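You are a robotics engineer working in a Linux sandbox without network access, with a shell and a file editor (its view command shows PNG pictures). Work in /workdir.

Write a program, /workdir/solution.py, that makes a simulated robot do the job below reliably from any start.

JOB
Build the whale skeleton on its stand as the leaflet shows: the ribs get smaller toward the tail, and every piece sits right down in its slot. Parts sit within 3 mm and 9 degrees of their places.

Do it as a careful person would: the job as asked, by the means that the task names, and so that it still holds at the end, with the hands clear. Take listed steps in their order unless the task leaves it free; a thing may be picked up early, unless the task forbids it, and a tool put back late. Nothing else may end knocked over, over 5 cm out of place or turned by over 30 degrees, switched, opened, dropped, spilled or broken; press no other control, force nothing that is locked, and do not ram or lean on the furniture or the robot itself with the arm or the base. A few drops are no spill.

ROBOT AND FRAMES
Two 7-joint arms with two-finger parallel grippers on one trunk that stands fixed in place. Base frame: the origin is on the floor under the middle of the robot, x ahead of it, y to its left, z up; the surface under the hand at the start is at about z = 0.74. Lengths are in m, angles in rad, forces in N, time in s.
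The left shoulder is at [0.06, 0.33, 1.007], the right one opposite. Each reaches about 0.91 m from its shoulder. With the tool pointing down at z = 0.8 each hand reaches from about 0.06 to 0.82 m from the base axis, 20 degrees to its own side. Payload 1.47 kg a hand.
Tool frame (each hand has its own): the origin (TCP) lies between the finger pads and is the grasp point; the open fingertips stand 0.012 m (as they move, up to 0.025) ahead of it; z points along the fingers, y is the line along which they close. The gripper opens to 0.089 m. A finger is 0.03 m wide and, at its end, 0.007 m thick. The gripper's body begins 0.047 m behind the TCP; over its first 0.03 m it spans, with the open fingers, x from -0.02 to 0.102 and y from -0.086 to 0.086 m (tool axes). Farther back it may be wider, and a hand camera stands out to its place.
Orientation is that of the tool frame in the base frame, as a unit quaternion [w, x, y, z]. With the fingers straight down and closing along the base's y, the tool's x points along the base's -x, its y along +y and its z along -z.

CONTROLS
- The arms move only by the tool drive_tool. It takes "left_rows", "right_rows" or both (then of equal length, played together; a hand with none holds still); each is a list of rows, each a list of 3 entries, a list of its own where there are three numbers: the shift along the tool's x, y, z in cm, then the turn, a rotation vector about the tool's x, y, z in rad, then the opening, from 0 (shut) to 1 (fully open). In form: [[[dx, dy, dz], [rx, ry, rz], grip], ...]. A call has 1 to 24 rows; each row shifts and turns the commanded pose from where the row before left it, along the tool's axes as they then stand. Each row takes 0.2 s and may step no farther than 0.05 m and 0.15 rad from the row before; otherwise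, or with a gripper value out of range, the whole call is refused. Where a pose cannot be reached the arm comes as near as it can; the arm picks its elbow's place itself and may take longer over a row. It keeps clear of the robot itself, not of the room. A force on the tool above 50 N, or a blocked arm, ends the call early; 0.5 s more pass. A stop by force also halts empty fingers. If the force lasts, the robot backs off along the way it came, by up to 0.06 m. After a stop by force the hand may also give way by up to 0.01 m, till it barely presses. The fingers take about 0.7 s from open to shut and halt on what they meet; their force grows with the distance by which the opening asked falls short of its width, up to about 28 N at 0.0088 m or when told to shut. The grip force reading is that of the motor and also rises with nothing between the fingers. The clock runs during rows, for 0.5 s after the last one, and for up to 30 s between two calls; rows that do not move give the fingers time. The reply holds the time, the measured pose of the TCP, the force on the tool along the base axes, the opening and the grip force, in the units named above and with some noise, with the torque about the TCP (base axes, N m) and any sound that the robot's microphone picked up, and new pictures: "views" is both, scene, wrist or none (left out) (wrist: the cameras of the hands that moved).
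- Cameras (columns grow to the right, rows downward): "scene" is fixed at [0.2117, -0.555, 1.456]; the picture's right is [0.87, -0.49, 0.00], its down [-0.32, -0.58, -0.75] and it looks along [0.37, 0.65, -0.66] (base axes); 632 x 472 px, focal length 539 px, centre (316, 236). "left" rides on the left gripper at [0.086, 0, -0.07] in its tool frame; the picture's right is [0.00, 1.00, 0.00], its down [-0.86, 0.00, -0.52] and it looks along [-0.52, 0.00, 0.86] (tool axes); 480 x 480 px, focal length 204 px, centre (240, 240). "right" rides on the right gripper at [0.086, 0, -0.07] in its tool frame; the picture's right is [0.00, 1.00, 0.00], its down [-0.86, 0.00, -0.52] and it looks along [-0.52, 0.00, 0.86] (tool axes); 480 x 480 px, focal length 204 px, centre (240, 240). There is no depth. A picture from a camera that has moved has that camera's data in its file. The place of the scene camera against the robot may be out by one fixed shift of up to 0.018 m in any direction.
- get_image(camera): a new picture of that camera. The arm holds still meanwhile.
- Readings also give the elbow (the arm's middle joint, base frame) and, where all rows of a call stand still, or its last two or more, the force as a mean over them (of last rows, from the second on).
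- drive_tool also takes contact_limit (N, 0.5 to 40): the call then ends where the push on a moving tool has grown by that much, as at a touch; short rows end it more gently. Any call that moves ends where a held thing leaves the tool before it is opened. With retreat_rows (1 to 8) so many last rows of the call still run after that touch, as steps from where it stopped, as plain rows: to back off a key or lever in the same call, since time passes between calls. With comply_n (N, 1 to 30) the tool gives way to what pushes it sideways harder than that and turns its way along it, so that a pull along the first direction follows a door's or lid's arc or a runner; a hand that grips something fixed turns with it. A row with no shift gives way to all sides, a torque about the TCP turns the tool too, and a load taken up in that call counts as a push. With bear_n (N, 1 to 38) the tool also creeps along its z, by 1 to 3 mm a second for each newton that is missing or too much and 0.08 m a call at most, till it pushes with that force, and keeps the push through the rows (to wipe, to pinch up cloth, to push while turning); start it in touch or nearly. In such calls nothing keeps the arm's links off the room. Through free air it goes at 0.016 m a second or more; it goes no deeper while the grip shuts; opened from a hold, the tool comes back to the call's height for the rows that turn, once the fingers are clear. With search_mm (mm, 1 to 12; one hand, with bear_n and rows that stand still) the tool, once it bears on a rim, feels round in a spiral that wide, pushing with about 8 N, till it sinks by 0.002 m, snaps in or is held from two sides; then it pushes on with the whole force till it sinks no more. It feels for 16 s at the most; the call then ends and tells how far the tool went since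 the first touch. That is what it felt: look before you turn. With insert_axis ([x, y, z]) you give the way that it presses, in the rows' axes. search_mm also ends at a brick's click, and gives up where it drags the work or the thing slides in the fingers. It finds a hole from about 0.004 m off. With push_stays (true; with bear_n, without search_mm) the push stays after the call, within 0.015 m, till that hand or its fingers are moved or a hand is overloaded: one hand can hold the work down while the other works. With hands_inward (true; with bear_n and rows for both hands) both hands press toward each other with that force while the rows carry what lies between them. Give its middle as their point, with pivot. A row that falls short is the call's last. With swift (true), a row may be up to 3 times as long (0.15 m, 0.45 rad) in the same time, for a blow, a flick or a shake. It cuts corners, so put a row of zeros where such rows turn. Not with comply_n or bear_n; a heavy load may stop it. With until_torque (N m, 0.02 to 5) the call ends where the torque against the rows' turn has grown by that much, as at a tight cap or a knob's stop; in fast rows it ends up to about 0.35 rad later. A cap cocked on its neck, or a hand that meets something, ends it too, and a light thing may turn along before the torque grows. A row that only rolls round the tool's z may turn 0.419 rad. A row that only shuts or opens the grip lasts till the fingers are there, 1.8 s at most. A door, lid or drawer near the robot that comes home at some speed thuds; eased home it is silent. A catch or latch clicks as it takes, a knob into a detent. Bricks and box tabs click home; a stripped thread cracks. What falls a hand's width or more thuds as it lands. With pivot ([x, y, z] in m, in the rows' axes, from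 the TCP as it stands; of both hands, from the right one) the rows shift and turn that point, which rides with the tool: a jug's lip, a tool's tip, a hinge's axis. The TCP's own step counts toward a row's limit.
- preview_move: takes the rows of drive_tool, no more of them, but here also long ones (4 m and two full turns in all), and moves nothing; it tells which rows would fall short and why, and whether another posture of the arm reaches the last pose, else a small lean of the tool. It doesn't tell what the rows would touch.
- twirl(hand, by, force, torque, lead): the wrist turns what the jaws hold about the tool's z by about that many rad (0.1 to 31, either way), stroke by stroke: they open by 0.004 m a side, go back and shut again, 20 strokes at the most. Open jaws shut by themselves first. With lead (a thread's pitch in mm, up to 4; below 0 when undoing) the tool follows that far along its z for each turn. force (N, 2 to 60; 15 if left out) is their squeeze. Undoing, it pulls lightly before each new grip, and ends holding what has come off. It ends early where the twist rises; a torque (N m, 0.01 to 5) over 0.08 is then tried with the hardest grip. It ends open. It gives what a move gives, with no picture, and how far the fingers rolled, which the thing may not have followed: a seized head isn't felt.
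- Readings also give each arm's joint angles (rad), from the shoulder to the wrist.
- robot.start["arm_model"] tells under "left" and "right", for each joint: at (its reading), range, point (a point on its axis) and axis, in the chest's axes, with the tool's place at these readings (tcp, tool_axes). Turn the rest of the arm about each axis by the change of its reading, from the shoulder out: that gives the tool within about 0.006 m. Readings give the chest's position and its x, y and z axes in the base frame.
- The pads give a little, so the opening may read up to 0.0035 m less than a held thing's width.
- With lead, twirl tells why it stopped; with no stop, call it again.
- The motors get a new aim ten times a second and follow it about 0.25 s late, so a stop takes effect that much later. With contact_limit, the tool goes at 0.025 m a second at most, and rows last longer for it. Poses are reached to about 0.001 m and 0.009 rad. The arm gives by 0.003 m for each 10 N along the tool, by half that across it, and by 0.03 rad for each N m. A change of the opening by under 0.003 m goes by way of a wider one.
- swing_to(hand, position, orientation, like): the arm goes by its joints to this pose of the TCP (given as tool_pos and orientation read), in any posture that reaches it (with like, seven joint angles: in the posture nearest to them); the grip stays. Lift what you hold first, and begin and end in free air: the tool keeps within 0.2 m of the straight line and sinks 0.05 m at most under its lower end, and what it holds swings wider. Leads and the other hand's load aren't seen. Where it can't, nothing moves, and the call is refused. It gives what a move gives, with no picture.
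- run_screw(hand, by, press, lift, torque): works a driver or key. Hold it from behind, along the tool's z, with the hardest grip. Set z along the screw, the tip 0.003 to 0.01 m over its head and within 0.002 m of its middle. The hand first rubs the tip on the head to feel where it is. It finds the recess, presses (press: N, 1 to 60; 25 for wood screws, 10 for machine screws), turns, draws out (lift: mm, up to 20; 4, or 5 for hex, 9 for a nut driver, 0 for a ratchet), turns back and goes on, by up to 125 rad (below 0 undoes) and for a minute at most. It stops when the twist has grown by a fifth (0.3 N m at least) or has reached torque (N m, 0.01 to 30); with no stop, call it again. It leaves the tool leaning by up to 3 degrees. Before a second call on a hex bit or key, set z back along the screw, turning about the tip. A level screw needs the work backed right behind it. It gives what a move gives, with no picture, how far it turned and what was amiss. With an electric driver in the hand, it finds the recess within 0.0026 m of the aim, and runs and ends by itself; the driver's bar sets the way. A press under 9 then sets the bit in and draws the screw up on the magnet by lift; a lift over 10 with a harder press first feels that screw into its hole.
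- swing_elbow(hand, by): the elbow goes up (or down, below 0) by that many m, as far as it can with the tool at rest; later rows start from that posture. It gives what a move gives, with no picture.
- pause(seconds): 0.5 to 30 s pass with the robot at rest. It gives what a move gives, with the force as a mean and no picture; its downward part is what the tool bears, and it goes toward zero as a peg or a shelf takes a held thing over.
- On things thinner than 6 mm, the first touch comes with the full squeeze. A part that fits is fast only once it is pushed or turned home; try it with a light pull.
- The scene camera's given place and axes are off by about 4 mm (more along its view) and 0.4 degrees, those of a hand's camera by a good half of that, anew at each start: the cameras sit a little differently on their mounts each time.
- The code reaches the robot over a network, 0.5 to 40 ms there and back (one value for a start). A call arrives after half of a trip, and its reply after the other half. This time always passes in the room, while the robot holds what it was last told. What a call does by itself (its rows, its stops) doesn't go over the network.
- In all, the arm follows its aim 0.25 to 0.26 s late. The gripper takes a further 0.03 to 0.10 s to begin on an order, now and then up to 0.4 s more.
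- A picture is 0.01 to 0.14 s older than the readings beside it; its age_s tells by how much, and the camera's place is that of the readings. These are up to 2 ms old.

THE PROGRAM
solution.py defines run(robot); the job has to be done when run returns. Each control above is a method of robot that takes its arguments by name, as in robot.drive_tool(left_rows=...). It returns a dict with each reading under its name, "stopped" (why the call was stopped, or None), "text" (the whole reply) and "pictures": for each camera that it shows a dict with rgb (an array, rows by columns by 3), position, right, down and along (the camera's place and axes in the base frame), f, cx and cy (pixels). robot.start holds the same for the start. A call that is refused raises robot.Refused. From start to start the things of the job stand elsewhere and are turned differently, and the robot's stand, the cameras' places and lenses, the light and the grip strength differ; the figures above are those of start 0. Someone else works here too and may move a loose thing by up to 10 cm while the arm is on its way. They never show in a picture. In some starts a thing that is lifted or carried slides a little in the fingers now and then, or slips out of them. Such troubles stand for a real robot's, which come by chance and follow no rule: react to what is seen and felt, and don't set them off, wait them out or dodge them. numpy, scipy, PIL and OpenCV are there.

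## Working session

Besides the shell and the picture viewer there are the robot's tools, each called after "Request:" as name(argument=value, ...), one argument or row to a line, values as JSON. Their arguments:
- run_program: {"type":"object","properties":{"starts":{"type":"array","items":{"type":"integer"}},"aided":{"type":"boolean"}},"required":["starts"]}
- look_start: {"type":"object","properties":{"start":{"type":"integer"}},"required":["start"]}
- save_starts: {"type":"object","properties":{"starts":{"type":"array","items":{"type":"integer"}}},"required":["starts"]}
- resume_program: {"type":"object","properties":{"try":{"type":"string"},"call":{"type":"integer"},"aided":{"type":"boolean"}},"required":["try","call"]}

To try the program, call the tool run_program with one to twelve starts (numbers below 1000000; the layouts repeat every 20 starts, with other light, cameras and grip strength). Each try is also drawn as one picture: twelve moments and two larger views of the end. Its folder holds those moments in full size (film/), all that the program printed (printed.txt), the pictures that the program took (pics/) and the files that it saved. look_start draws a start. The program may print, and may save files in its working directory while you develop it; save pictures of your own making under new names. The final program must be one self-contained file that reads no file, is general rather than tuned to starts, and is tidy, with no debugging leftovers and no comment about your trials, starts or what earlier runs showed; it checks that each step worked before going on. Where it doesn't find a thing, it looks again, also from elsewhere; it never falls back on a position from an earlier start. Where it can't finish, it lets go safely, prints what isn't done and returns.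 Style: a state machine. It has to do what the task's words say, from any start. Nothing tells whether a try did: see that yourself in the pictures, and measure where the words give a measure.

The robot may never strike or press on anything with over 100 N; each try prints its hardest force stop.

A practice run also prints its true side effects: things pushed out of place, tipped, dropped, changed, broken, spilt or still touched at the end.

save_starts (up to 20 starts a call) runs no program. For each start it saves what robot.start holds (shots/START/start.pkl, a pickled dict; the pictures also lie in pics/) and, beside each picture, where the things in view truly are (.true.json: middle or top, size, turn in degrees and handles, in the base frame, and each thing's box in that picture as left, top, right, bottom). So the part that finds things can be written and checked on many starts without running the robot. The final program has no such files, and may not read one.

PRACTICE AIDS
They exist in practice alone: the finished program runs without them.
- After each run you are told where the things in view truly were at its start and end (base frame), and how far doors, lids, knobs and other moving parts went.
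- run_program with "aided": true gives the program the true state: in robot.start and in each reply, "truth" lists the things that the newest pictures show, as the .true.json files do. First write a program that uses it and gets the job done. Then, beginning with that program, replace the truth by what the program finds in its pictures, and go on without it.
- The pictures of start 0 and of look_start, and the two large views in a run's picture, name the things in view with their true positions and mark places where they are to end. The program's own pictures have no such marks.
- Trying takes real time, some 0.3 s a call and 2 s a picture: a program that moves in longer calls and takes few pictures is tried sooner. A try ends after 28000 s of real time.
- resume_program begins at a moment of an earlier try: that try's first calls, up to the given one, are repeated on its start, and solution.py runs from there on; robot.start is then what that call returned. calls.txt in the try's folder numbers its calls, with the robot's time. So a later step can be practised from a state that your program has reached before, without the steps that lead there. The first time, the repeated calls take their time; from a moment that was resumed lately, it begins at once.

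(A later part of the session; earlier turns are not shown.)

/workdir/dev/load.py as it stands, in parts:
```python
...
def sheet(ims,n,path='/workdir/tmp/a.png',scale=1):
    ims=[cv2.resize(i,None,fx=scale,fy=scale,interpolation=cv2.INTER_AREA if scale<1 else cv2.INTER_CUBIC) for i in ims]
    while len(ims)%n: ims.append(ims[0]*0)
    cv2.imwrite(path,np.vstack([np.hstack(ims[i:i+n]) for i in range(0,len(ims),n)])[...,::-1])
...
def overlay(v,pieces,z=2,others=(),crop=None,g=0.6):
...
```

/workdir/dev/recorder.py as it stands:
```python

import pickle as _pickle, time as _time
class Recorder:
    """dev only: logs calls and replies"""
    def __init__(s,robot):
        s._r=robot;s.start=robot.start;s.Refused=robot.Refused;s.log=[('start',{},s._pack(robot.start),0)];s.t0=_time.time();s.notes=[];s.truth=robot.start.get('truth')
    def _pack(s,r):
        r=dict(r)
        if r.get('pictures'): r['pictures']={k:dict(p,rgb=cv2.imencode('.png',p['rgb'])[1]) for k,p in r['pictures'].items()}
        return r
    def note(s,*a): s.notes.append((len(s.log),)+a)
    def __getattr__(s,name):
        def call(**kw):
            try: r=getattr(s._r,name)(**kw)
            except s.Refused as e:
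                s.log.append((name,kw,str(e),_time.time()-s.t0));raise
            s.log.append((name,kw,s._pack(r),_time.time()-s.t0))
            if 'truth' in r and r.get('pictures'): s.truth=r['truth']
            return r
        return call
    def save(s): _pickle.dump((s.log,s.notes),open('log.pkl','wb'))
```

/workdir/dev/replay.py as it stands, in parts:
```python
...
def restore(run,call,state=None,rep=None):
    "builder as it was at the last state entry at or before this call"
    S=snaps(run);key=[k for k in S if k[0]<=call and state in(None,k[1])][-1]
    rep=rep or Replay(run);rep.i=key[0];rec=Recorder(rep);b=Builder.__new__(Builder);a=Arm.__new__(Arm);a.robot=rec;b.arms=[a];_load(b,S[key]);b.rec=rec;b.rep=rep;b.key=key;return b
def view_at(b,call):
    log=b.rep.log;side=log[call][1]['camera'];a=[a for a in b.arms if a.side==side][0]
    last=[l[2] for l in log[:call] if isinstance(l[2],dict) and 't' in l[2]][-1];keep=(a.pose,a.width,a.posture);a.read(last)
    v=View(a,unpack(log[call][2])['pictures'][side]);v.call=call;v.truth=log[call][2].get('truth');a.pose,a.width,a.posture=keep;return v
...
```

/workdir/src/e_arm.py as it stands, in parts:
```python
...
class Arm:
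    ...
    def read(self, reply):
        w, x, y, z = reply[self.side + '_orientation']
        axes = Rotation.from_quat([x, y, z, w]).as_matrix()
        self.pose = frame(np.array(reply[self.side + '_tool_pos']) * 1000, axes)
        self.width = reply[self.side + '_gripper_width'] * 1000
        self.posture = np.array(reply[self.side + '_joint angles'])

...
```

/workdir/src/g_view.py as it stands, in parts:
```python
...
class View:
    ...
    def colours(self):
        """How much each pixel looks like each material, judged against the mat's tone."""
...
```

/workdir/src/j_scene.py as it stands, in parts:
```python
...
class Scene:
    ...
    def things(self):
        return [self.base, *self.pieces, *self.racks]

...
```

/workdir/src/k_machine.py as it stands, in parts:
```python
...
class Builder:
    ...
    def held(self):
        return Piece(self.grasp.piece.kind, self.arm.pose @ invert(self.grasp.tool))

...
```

```bash
cd /workdir && cat > dev/stats.py <<'E'
import sys,re,glob,collections,numpy as np
np.set_printoptions(suppress=True,precision=2,linewidth=200)
runs=sum([sorted(glob.glob(f'/workdir/runs/{a}*')) for a in sys.argv[1:]],[])
sc=collections.defaultdict(list);taps=collections.defaultdict(list)
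for r in runs:
    step='';n=0;out=[]
    for l in open(r+'/trace.txt'):
        m=re.match(r'\[(\d+) \d+s\] (\w+) ?(.*)',l)
        if m:
            call,state=m[1],m[2]
            if state=='approach': step=m[3]
            n=0
        m=re.match(r'\s+fit (\w+)\s+(.{10}) v(\d+) s\s*(-?[\d.]+) n(\d+)\s+\[(.*?)\] \[(.*?)\]',l)
        if m:
            d=np.array(m[6].split(),float);t=np.array(m[7].split(),float);s=float(m[4])
            if m[1]!='find_piece': sc[state,m[1]].append((s,r[-7:],call,step))
            if m[1]=='see_held' and (abs(d).max()>1.6 or abs(t).max()>1.6): out.append(f'{call} {state} {step[:12]} s{s} {d} {t}')
            if m[1]=='dip': n+=1
        m=re.match(r'\s+\[\d+\] ledge (\d+) (\w+)',l)
        if m and step in('jaw','skull','fluke'): taps[step,m[1]].append(n);n=0
    print(r[-11:],*out,sep='\n   ')
for k,v in sc.items(): v.sort();print(k,len(v),'median',v[len(v)//2][0],'lowest',[x[:3] for x in v[:3]])
for k,v in taps.items(): print(k,v)
E
python3 dev/stats.py 025
```

```text
025_start20
   101 align rear leg s0.61 [-0.1   0.14 -3.75] [ 0.18  0.01 -0.03]
   114 align rear leg s0.67 [-0.    0.17  3.84] [0.19 0.   0.  ]
   527 lift fluke s0.92 [-0.2   0.3  -1.82] [0.   0.25 0.05]
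025_start21
   209 align large rib in s0.79 [-0.01  0.04  5.5 ] [-0.01 -0.    0.01]
   431 align narrow tail  s0.55 [ 0.05 -0.05  3.4 ] [ 0.01  0.04 -0.  ]
   477 lift fluke s1.05 [-0.36  0.11 -1.68] [-0.01  0.12  0.02]
   500 align jaw s0.7 [ 0.04 -0.04  2.61] [0.01 0.18 0.01]
   561 align skull s0.66 [ 0.3  -0.2   0.48] [0.57 3.44 0.1 ]
   593 align skull s0.61 [ 0.22 -0.    0.62] [-0.65  5.72  0.26]
025_start22
   223 lift medium rib i s0.9 [-0.03 -0.1  -1.69] [0.23 0.07 0.01]
025_start23
   123 align spine s0.17 [ 0.14 -0.03  3.92] [-0.   -0.07 -0.01]
   123 align spine s0.16 [0.26 0.04 0.68] [-0.17 -1.97  0.06]
025_start24
   70 align front leg s0.59 [ 0.02 -0.03  2.02] [-0.    0.02 -0.  ]
   101 align rear leg s0.64 [ 0.04 -0.02  5.17] [-0.01  0.01 -0.  ]
   125 align spine s0.36 [ 0.02 -0.02  1.7 ] [-0.03  0.32 -0.03]
   182 align large rib in s0.8 [0.06 0.06 2.7 ] [-0.02  0.08 -0.01]
   347 align wide tail bo s0.53 [0.03 0.01 2.75] [-0.    0.05 -0.  ]
   427 align narrow tail  s0.44 [0.07 0.07 3.3 ] [-0.01  0.05  0.01]
   473 lift fluke s0.99 [-0.04  0.11 -2.25] [ 0.1  -0.32 -0.03]
025_start25
025_start26
   442 align wide tail bo s0.52 [0.04 0.02 4.  ] [0.01 0.06 0.  ]
025_start27
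   280 align small rib in s0.73 [-0.02 -0.    4.17] [ 0.01  0.03 -0.  ]
025_start28
   452 lift fluke s0.98 [-0.33 -0.09 -1.87] [-0.06  0.19  0.07]
025_start29
   521 lift skull s0.7 [-0.51  0.1  -1.61] [ 0.21  0.59 -0.15]
('overview', 'find_base') 20 median 0.8 lowest [(0.57, 'start23', '0'), (0.57, 'start23', '0'), (0.74, 'start28', '0')]
('approach', 'approach') 193 median 0.84 lowest [(0.56, 'start28', '396'), (0.59, 'start23', '444'), (0.6, 'start23', '415')]
('lift', 'see_held') 193 median 0.81 lowest [(0.35, 'start23', '96'), (0.38, 'start27', '69'), (0.4, 'start23', '120')]
('align', 'see_held') 204 median 0.67 lowest [(0.16, 'start23', '123'), (0.17, 'start23', '123'), (0.29, 'start23', '454')]
('align', 'follow_stand') 202 median 0.72 lowest [(0.17, 'start21', '553'), (0.18, 'start21', '561'), (0.23, 'start21', '631')]
('verify', 'follow_stand') 189 median 0.74 lowest [(0.31, 'start21', '541'), (0.58, 'start27', '106'), (0.6, 'start23', '250')]
('verify', 'fit_seated') 189 median 0.71 lowest [(0.33, 'start23', '362'), (0.34, 'start27', '106'), (0.35, 'start23', '315')]
('find_stand', 'follow_stand') 35 median 0.71 lowest [(0.27, 'start21', '554'), (0.28, 'start21', '576'), (0.28, 'start21', '602')]
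('find_stand', 'dip') 20 median 0.87 lowest [(0.83, 'start23', '152'), (0.83, 'start23', '152'), (0.85, 'start22', '137')]
('align', 'take_aim') 162 median 0.68 lowest [(0.24, 'start21', '593'), (0.25, 'start21', '570'), (0.46, 'start22', '418')]
('insert', 'dip') 254 median 0.69 lowest [(0.11, 'start21', '501'), (0.13, 'start21', '501'), (0.2, 'start21', '501')]
('insert', 'follow_stand') 28 median 0.72 lowest [(0.17, 'start21', '594'), (0.24, 'start21', '571'), (0.6, 'start25', '521')]
('insert', 'take_aim') 26 median 0.71 lowest [(0.57, 'start25', '521'), (0.58, 'start25', '521'), (0.6, 'start25', '521')]
('inspect', 'follow_stand') 9 median 0.7 lowest [(0.64, 'start23', '537'), (0.68, 'start25', '544'), (0.7, 'start20', '599')]
('inspect', 'dip') 18 median 0.74 lowest [(0.68, 'start23', '537'), (0.68, 'start23', '537'), (0.72, 'start25', '544')]
('inspect', 'fit_seated') 288 median 0.72 lowest [(0.54, 'start23', '537'), (0.54, 'start23', '537'), (0.56, 'start23', '537')]
('put_back', 'see_held') 4 median 0.83 lowest [(0.43, 'start23', '124'), (0.83, 'start21', '611'), (0.83, 'start21', '616')]
('seek', 'seek') 1 median 0.91 lowest [(0.91, 'start26', '273')]
('fluke', '9') [2, 1, 1, 2, 2, 3, 1, 2, 6, 1]
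('jaw', '24') [3, 1, 2, 1, 1, 1, 1, 3, 1, 1]
('jaw', '12') [1, 8, 1, 1, 1, 1, 1, 1, 1, 1]
('skull', '12') [1, 1, 1, 1, 4, 1, 2, 1, 7]
```

```bash
cd /workdir && cat > tmp/x7.py <<'E'
exec(open('/workdir/dev/replay.py').read())
out=[]
for run,c,st in [('025_start23',124,'align'),('025_start23',455,'align'),('025_start23',363,'verify'),('025_start27',71,'lift')]:
    b=restore(run,c,st);v=view_at(b,c);b.arm.pose=v.tool
    p=b.held() if b.arm.grasp else b.grasp.piece
    im=overlay(v,[p],1,b.scene.things(),g=0.7);out.append(im)
    col=v.colours[p.kind.colour];out.append(np.uint8(np.dstack([col]*3)*255))
    print(run,c,p.kind.name,b.arm.mat_tone)
sheet([cv2.resize(o,(370,370),interpolation=cv2.INTER_AREA) for o in out],4)
E
python3 tmp/x7.py
```

```text
025_start23 124 spine [-0.3   0.05  4.48]
025_start23 455 narrow tail bone [-0.3   0.05  4.48]
025_start23 363 wide tail bone [-0.3   0.05  4.48]
025_start27 71 leg [-0.32  0.06  4.33]
```

View /workdir/tmp/a.png

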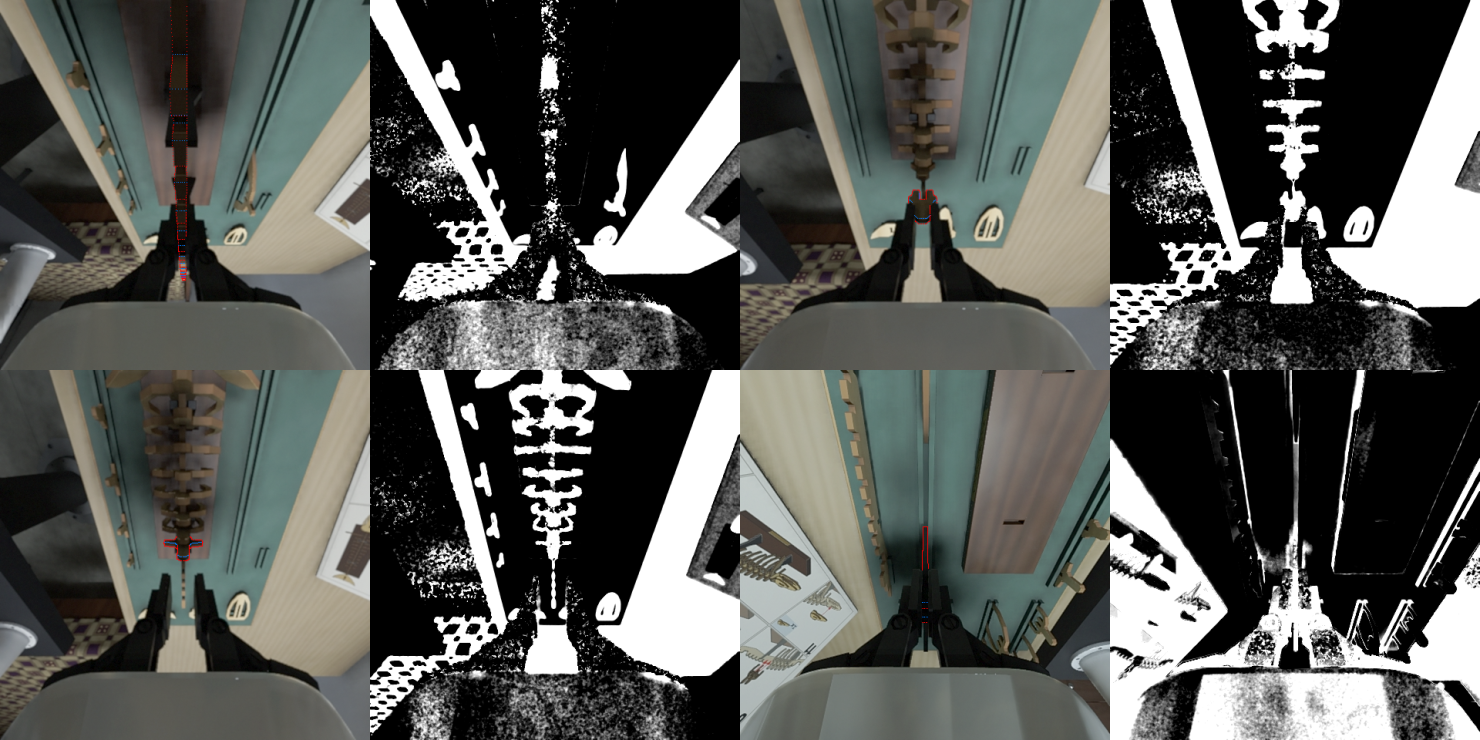

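```bash
cd /workdir && ls && wc -l src/*.py && cat build.sh && cat src/a_head.py src/b_geom.py src/c_kit.py
```

```text
build.sh
dev
pics
runs
shots
solution.py
src
start0
tmp
   15 src/a_head.py
   68 src/b_geom.py
  251 src/c_kit.py
   50 src/d_hand.py
  183 src/e_arm.py
  261 src/f_plan.py
  122 src/g_view.py
  194 src/h_fit.py
  210 src/i_find.py
   77 src/j_scene.py
  457 src/k_machine.py
    3 src/z_run.py
 1891 total
#!/bin/bash
# build.sh final | dev [extra files]
cd /workdir
if [ "$1" = final ]; then cat src/[a-z]_*.py > solution.py; else shift; cat src/[a-y]_*.py dev/recorder.py dev/hooks.py "$@" > solution.py; fi
python3 -c "compile(open('solution.py').read(),'s','exec')" && wc -l solution.py
"""Builds the whale skeleton on its stand.

Lengths are in mm, angles in degrees unless a name says otherwise, and poses are 4 x 4 matrices.
"""
import collections
import contextlib
import functools
import itertools

import cv2
import numpy as np
from scipy import ndimage
from scipy.spatial import cKDTree
from scipy.spatial.transform import Rotation


# ---------------------------------------------------------------- poses

UP = np.array([0.0, 0.0, 1.0])


def frame(origin=(0, 0, 0), axes=np.eye(3)):
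    pose = np.eye(4)
    pose[:3, :3] = axes
    pose[:3, 3] = origin
    return pose


def shift(x=0.0, y=0.0, z=0.0):
    return frame((x, y, z))


def turn(axis, degrees):
    return frame(axes=Rotation.from_euler(axis, degrees, degrees=True).as_matrix())


def invert(pose):
    return np.linalg.inv(pose)


def transform(pose, points):
    return points @ pose[:3, :3].T + pose[:3, 3]


def unit(vectors):
    return vectors / np.maximum(np.linalg.norm(vectors, axis=-1, keepdims=True), 1e-12)


def nudged(pose, step):
    """The pose shifted by step[:3] and turned by step[3:] (rad) along its own axes."""
    return pose @ frame(step[:3], Rotation.from_rotvec(step[3:]).as_matrix())


def offset(start, end):
    """The step that nudges start to end."""
    relative = invert(start) @ end
    return np.r_[relative[:3, 3], Rotation.from_matrix(relative[:3, :3]).as_rotvec()]


def apart(start, end):
    """Distance and angle between two poses."""
    step = offset(start, end)
    return np.linalg.norm(step[:3]), np.degrees(np.linalg.norm(step[3:]))


def raised(pose, height):
    return shift(z=height) @ pose


def subdivide(poses, length, angle):
    """The poses after the first, with more in between so that no step exceeds length or angle."""
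    steps = []
    for start, end in zip(poses, poses[1:]):
        distance, degrees = apart(start, end)
        count = max(1, int(np.ceil(max(distance / length, degrees / angle) - 1e-6)))
        steps += [nudged(start, offset(start, end) * k / count) for k in range(1, count + 1)]
    return steps


def pointing_down(position, yaw):
    """A tool pose with the fingers down and the camera toward the compass angle yaw."""
    return frame(position) @ turn('z', yaw) @ turn('x', 180)


# ---------------------------------------------------------------- the kit

BASE_HEIGHT = 22.0
RAIL_HEIGHT = 10.0
LEG_PLACE = 63.0   # from the middle of the base
LEG_HEIGHT = 91.0  # from the top of the base to where the spine rests
FLUKE_PLACE, SKULL_PLACE, JAW_PLACE = -164.0, 143.0, 148.0  # their posts, along the spine


def cross2(a, b):
    return a[..., 0] * b[..., 1] - a[..., 1] * b[..., 0]


def mirrored(half):
    return half + [(-x, y) for x, y in half[::-1] if x]


def rectangle(half_x, half_y, y=0.0):
    return [(-half_x, y - half_y), (half_x, y - half_y), (half_x, y + half_y), (-half_x, y + half_y)]


class Plate:
    """An outline in the x-y plane, with holes, drawn out along z."""

    def __init__(self, loops, bottom=-2.5, top=2.5):
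        self.bottom, self.top = bottom, top
        loops = [np.array(loop, float) for loop in loops]
        loops = [loop if (cross2(loop, np.roll(loop, -1, 0)).sum() > 0) == (k == 0) else loop[::-1]
                 for k, loop in enumerate(loops)]
        self.loops = loops
        self.starts = np.vstack(loops)
        self.ends = np.vstack([np.roll(loop, -1, 0) for loop in loops])
        self.before = np.vstack([np.roll(loop, 1, 0) for loop in loops])

    def edges(self):
        """Start and end of each edge, and the outward normals of the two faces that meet there."""
        def at(points, z):
            return np.c_[points, np.full(len(points), z)]

        side = np.cross(unit(at(self.ends - self.starts, 0)), UP)
        previous = np.cross(unit(at(self.starts - self.before, 0)), UP)
        up = np.tile(UP, (len(side), 1))
        return np.hstack([
            [at(self.starts, self.top), at(self.ends, self.top), up, side],
            [at(self.starts, self.bottom), at(self.ends, self.bottom), -up, side],
            [at(self.starts, self.bottom), at(self.starts, self.top), side, previous]])

    def covers(self, points):
        """Whether x-y points lie on the plate."""
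        start, along = self.starts, self.ends - self.starts
        x, y = points[:, :1], points[:, 1:2]
        straddles = (start[:, 1] > y) != (self.ends[:, 1] > y)
        ahead = (along[:, 0] * (y - start[:, 1]) - (x - start[:, 0]) * along[:, 1]) * along[:, 1] > 0
        return (straddles & ahead).sum(axis=1) % 2 == 1

    def blocks(self, points, eye):
        """Whether the plate lies between the points and the eye."""
        sight = eye - points
        sight[:, 2] = np.where(np.abs(sight[:, 2]) < 1e-6, 1e-6, sight[:, 2])
        enter, leave = np.sort((np.array([[self.bottom], [self.top]]) - points[:, 2]) / sight[:, 2], axis=0)
        enter, leave = np.maximum(enter, 0.4 / np.linalg.norm(sight, axis=1)), np.minimum(leave, 1)
        first = points[:, :2] + enter[:, None] * sight[:, :2]
        run = (leave - enter)[:, None] * sight[:, :2]
        near = ((leave > enter) & (np.minimum(first, first + run) < self.starts.max(axis=0)).all(axis=1)
                & (np.maximum(first, first + run) > self.starts.min(axis=0)).all(axis=1))
        first, run, along = first[near], run[near][:, None], self.ends - self.starts
        to_edge = self.starts - first[:, None]
        divisor = cross2(run, along) + 1e-12
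        on_run, on_edge = cross2(to_edge, along) / divisor, cross2(to_edge, run) / divisor
        crosses = ((on_run > 0) & (on_run < 1) & (on_edge >= 0) & (on_edge <= 1)).any(axis=1)
        near[near] = crosses | self.covers(first)
        return near

    def rim(self, spacing):
        """Points along the outline, and the outward normals there."""
        along = self.ends - self.starts
        counts = np.ceil(np.linalg.norm(along, axis=1) / spacing).astype(int)
        edge = np.repeat(np.arange(len(along)), counts)
        share = np.concatenate([np.arange(count) / count for count in counts])
        return self.starts[edge] + share[:, None] * along[edge], unit(along[edge, ::-1] * [1, -1])

    def inside(self, spacing):
        low, high = self.starts.min(axis=0) + spacing / 2, self.starts.max(axis=0)
        grid = np.mgrid[low[0]:high[0]:spacing, low[1]:high[1]:spacing].reshape(2, -1).T
        return grid[self.covers(grid)]

    def surface(self):
        outline = np.vstack([self.rim(3.0)[0], self.inside(5.0)])
        return np.vstack([np.c_[outline, np.full(len(outline), z)] for z in (self.bottom, self.top)])


class Hold:
    """Two opposite faces to pinch: a rectangle in the x-z plane of a frame whose y is the closing line.

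    The frame's z is the way that the fingers best come from; aside is the best place for the
    rectangle's middle along the pads, toward the camera.
    """

    def __init__(self, middle, closing, approach, width, half_size, aside=0.0, cost=0.0):
        closing, approach = unit(np.array(closing, float)), np.array(approach, float)
        self.frame = frame(middle, np.array([np.cross(closing, approach), closing, approach]).T)
        self.width, self.aside, self.cost = width, aside, cost
        x, z = half_size
        self.patch = np.mgrid[0.5 - x:x, 0:1, 0.5 - z:z].reshape(3, -1).T


class Kind:
    """One shape of piece. All are cut from 5 mm sheet; z is across the sheet.

    The ledges are the heights over its seat at which it can catch on its way in.
    """

    def __init__(self, name, plates, holds=(), ledges=(), reversible=True, colour='wood'):
        self.name, self.plates, self.holds, self.ledges, self.colour = name, plates, holds, ledges, colour
        self.depth = max(ledges, default=0)
        self.twins = [np.eye(4), turn('y', 180)] if reversible else [np.eye(4)]
        self.edges = np.hstack([plate.edges() for plate in plates])
        self.surface = np.vstack([plate.surface() for plate in plates])
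        self.middle = np.append(plates[0].inside(1.0).mean(axis=0), 0)
        self.radius = np.linalg.norm(self.surface - self.middle, axis=1).max()


def cross_piece(name, wing, tab):
    """A piece that straddles the spine; its origin is the top of its notch."""
    half = [(2.8, 0), (2.8, -11.5), (4, -14), (9, -14)] + wing + [(6, 9), (6, tab - 4), (3, tab)]
    hold = Hold((0, (tab + 7) / 2, 0), (1, 0, 0), (0, -1, 0), 12, (2.5, (tab - 15) / 2), aside=8)
    return Kind(name, [Plate([mirrored(half)])], [hold], (24, 14, 10))


def notch_place(number):
    """Where the floor of one of the spine's notches is, counted from the head."""
    along = 90 - 18 * number
    return along, back_height(along) - 10


def back_height(along):
    return 29.8 - 14 * (along / 126) ** 2


def post(along, half_length, foot, top):
    return [(along + dx, y) for dx, y in mirrored([(half_length, foot), (half_length, top - 1.8), (half_length - 1.8, top)])]


def spine_outline():
    """x runs toward the head from midway between the legs, y up from the underside."""
    outline = [(-185.5, -1), (-185.5, -7.4), (-175.3, -15), (-125, -15), (-72, 0)]
    for x in (-LEG_PLACE, LEG_PLACE):
        outline += [(x + dx, y) for dx, y in mirrored([(4, 0), (2.8, 2.4), (2.8, 8)])[::-1]]
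    outline += [(72.5, 0), (120, -15), (175, -15), (194.5, -5.5), (194.5, -1)]
    jaw_post = post(JAW_PLACE, 25, -1, 11)
    outline += jaw_post[:3] + post(SKULL_PLACE, 10, 11, 23) + jaw_post[3:]
    outline += [(106, -1), (101, back_height(101))]
    for number in range(13):
        x, floor = notch_place(number)
        front, rear = back_height(x + 4), back_height(x - 4)
        outline += [(x + 4, front), (x + 2.8, front - 2.4), (x + 2.8, floor),
                    (x - 2.8, floor), (x - 2.8, rear - 2.4), (x - 4, rear)]
    outline += [(-135, back_height(-135)), (-142.3, -1)]
    return outline + post(FLUKE_PLACE, 8, -1, 8)


BASE = Kind('base', [Plate([rectangle(50, 140), rectangle(12.3, 2.8, LEG_PLACE), rectangle(12.3, 2.8, -LEG_PLACE)],
                           -BASE_HEIGHT, 0)], colour='stained')
LEG = Kind('leg', [Plate([mirrored([(10.8, -12), (12, -10.8), (12, 0), (20, 0), (20, 4), (10, 37), (10, 103),
                                    (4, 103), (2.8, 100.6), (2.8, 91)])])],
           [Hold((0, 87, 0), (0, 0, 1), (0, -1, 0), 5, (10, 14)),
            Hold((0, 87, 0), (1, 0, 0), (0, -1, 0), 20, (2.5, 14), cost=1)], (12,), colour='black')
SPINE = Kind('spine', [Plate([spine_outline()])],
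             [Hold((x, 15, 0), (0, 0, 1), (0, -1, 0), 5, (16, 11), cost=abs(x - 6) / 40) for x in (6, -24, 36)]
             + [Hold((0, 15, 0), (0, 1, 0), (0, 0, z), 29.8, (14, 2.5), cost=1) for z in (1, -1)],
             (20, 12, 8), reversible=False)
LARGE_RIB = cross_piece('large rib', [(10.3, -0.4), (18.9, -0.9), (28.4, -14), (31, -37), (24.8, -66), (31, -66),
                                      (37, -37.3), (34.1, -11.6), (22.1, 5), (8, 6)], 30)
MEDIUM_RIB = cross_piece('medium rib', [(10.2, -0.4), (15.2, -0.8), (22.8, -9.3), (25, -27), (20, -50), (26, -50),
                                        (31, -27.3), (28.5, -6.8), (18.3, 5), (8, 6)], 30)
SMALL_RIB = cross_piece('small rib', [(10.2, -0.4), (11.6, -1), (17.4, -5.4), (19, -17), (15.2, -34), (21.3, -34),
                                      (25, -17.5), (23, -1.3), (14.8, 5.1), (8, 6)], 30)
FLIPPERS = cross_piece('flipper piece', [(9.7, -7.2), (22, -10), (36, -30), (60, -50), (74, -50), (50, -16),
                                         (26, 2), (8, 5.6)], 26)
WIDE_BONE = cross_piece('wide tail bone', [(9.8, -6.2), (22, -4), (22, 1), (9.8, 3.1)], 32)
NARROW_BONE = cross_piece('narrow tail bone', [(9.8, -5), (12, -4), (12, 1), (10.6, 1.4)], 24)
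FLUKE = Kind('fluke', [Plate([mirrored([(8, 18), (24, 8), (43, -12), (50, -28), (28, -20), (8, -20), (0, -14)]),
                              rectangle(2.8, 8.3)])],
             [Hold((side * 14.4, -4.8, 0), (side * 0.6, 0.8, 0), (0, 0, z), 32, (2.5, 2.5))
              for side in (1, -1) for z in (1, -1)], (9,))
JAW_WINDOW = [(8, 44), (17, 30), (22, 6), (21, -22), (8, -22)]
JAW = Kind('jaw', [Plate([mirrored([(0, 62), (11, 56), (22, 36), (28, 8), (28, -18), (21, -34)]),
                          rectangle(2.8, 25.3), JAW_WINDOW, [(-x, y) for x, y in JAW_WINDOW]])],
           [Hold((0, -5, 0), (1, 0, 0), (0, 0, z), 56, (13, 2.5), aside=-4) for z in (1, -1)],
           (24, 12))
SKULL = Kind('skull', [Plate([mirrored([(0, 62), (7, 56), (16, 26), (19, 0), (27, -6), (27, -20), (12, -30)]),
                              rectangle(2.8, 10.3)]),
                       Plate([mirrored([(0, 28), (10, 14), (16, -12), (10, -28)]), rectangle(2.8, 10.3)], 2.5, 7.5)],
             [Hold((0, -13, 0), (1, 0, 0), (0, 0, -1), 54, (7, 2.5))], (12,), reversible=False)
FLAT_KINDS = (FLUKE, JAW, SKULL)

# The base's frame has its origin in the middle of the top, with y toward the whale's head.
ACROSS = turn('x', 90)
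ALONG = turn('z', 90) @ ACROSS


class Step:
    """A piece to set: its kind, and its seat in the base's frame."""

    def __init__(self, name, kind, seat):
        self.name, self.kind, self.seat = name, kind, seat
        self.on_spine = kind not in (LEG, SPINE)
        # 1 at the head and -1 at the tail where a push tips the spine over a leg, else 0
        self.overhang = np.sign(seat[1, 3]) * (self.on_spine and abs(seat[1, 3]) > LEG_PLACE)


def leaflet_steps():
    spine = shift(z=LEG_HEIGHT - 8)

    def in_notch(kind, number):
        return Step(f'{kind.name} in notch {number + 1}', kind, spine @ shift(0, *notch_place(number)) @ ACROSS)

    def on_post(kind, along, height):
        return Step(kind.name, kind, spine @ shift(0, along, height + 2.5))

    ribs = [LARGE_RIB] * 3 + [MEDIUM_RIB] * 2 + [SMALL_RIB] * 2
    bones = [WIDE_BONE] * 3 + [NARROW_BONE] * 2
    return ([Step('front leg', LEG, shift(y=LEG_PLACE) @ ACROSS), Step('rear leg', LEG, shift(y=-LEG_PLACE) @ ACROSS),
             Step('spine', SPINE, spine @ ALONG)]
            + [in_notch(kind, number) for number, kind in enumerate(ribs, 1)] + [in_notch(FLIPPERS, 0)]
            + [in_notch(kind, number) for number, kind in enumerate(bones, 8)]
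            + [on_post(FLUKE, FLUKE_PLACE, -1), on_post(JAW, JAW_PLACE, -1), on_post(SKULL, SKULL_PLACE, 11)])


class Piece:
    """A thing on the mat, with its pose in the robot's frame as last seen."""

    def __init__(self, kind, pose):
        self.kind, self.pose = kind, pose
        self.step = None  # the step whose seat it sits in

    @property
    def middle(self):
        return transform(self.pose, self.kind.middle)

    @property
    def surface(self):
        return transform(self.pose, self.kind.surface)


def rails_of(piece):
    """The two rails that a piece stands between."""
    low, high = piece.kind.surface.min(axis=0), piece.kind.surface.max(axis=0)
    strip = [rectangle(max(-low[0], high[0]) + 30, RAIL_HEIGHT / 2, low[1] + RAIL_HEIGHT / 2)]
    return Piece(Kind('rails', [Plate(strip, 3, 9), Plate(strip, -9, -3)], colour='mat'), piece.pose)
```

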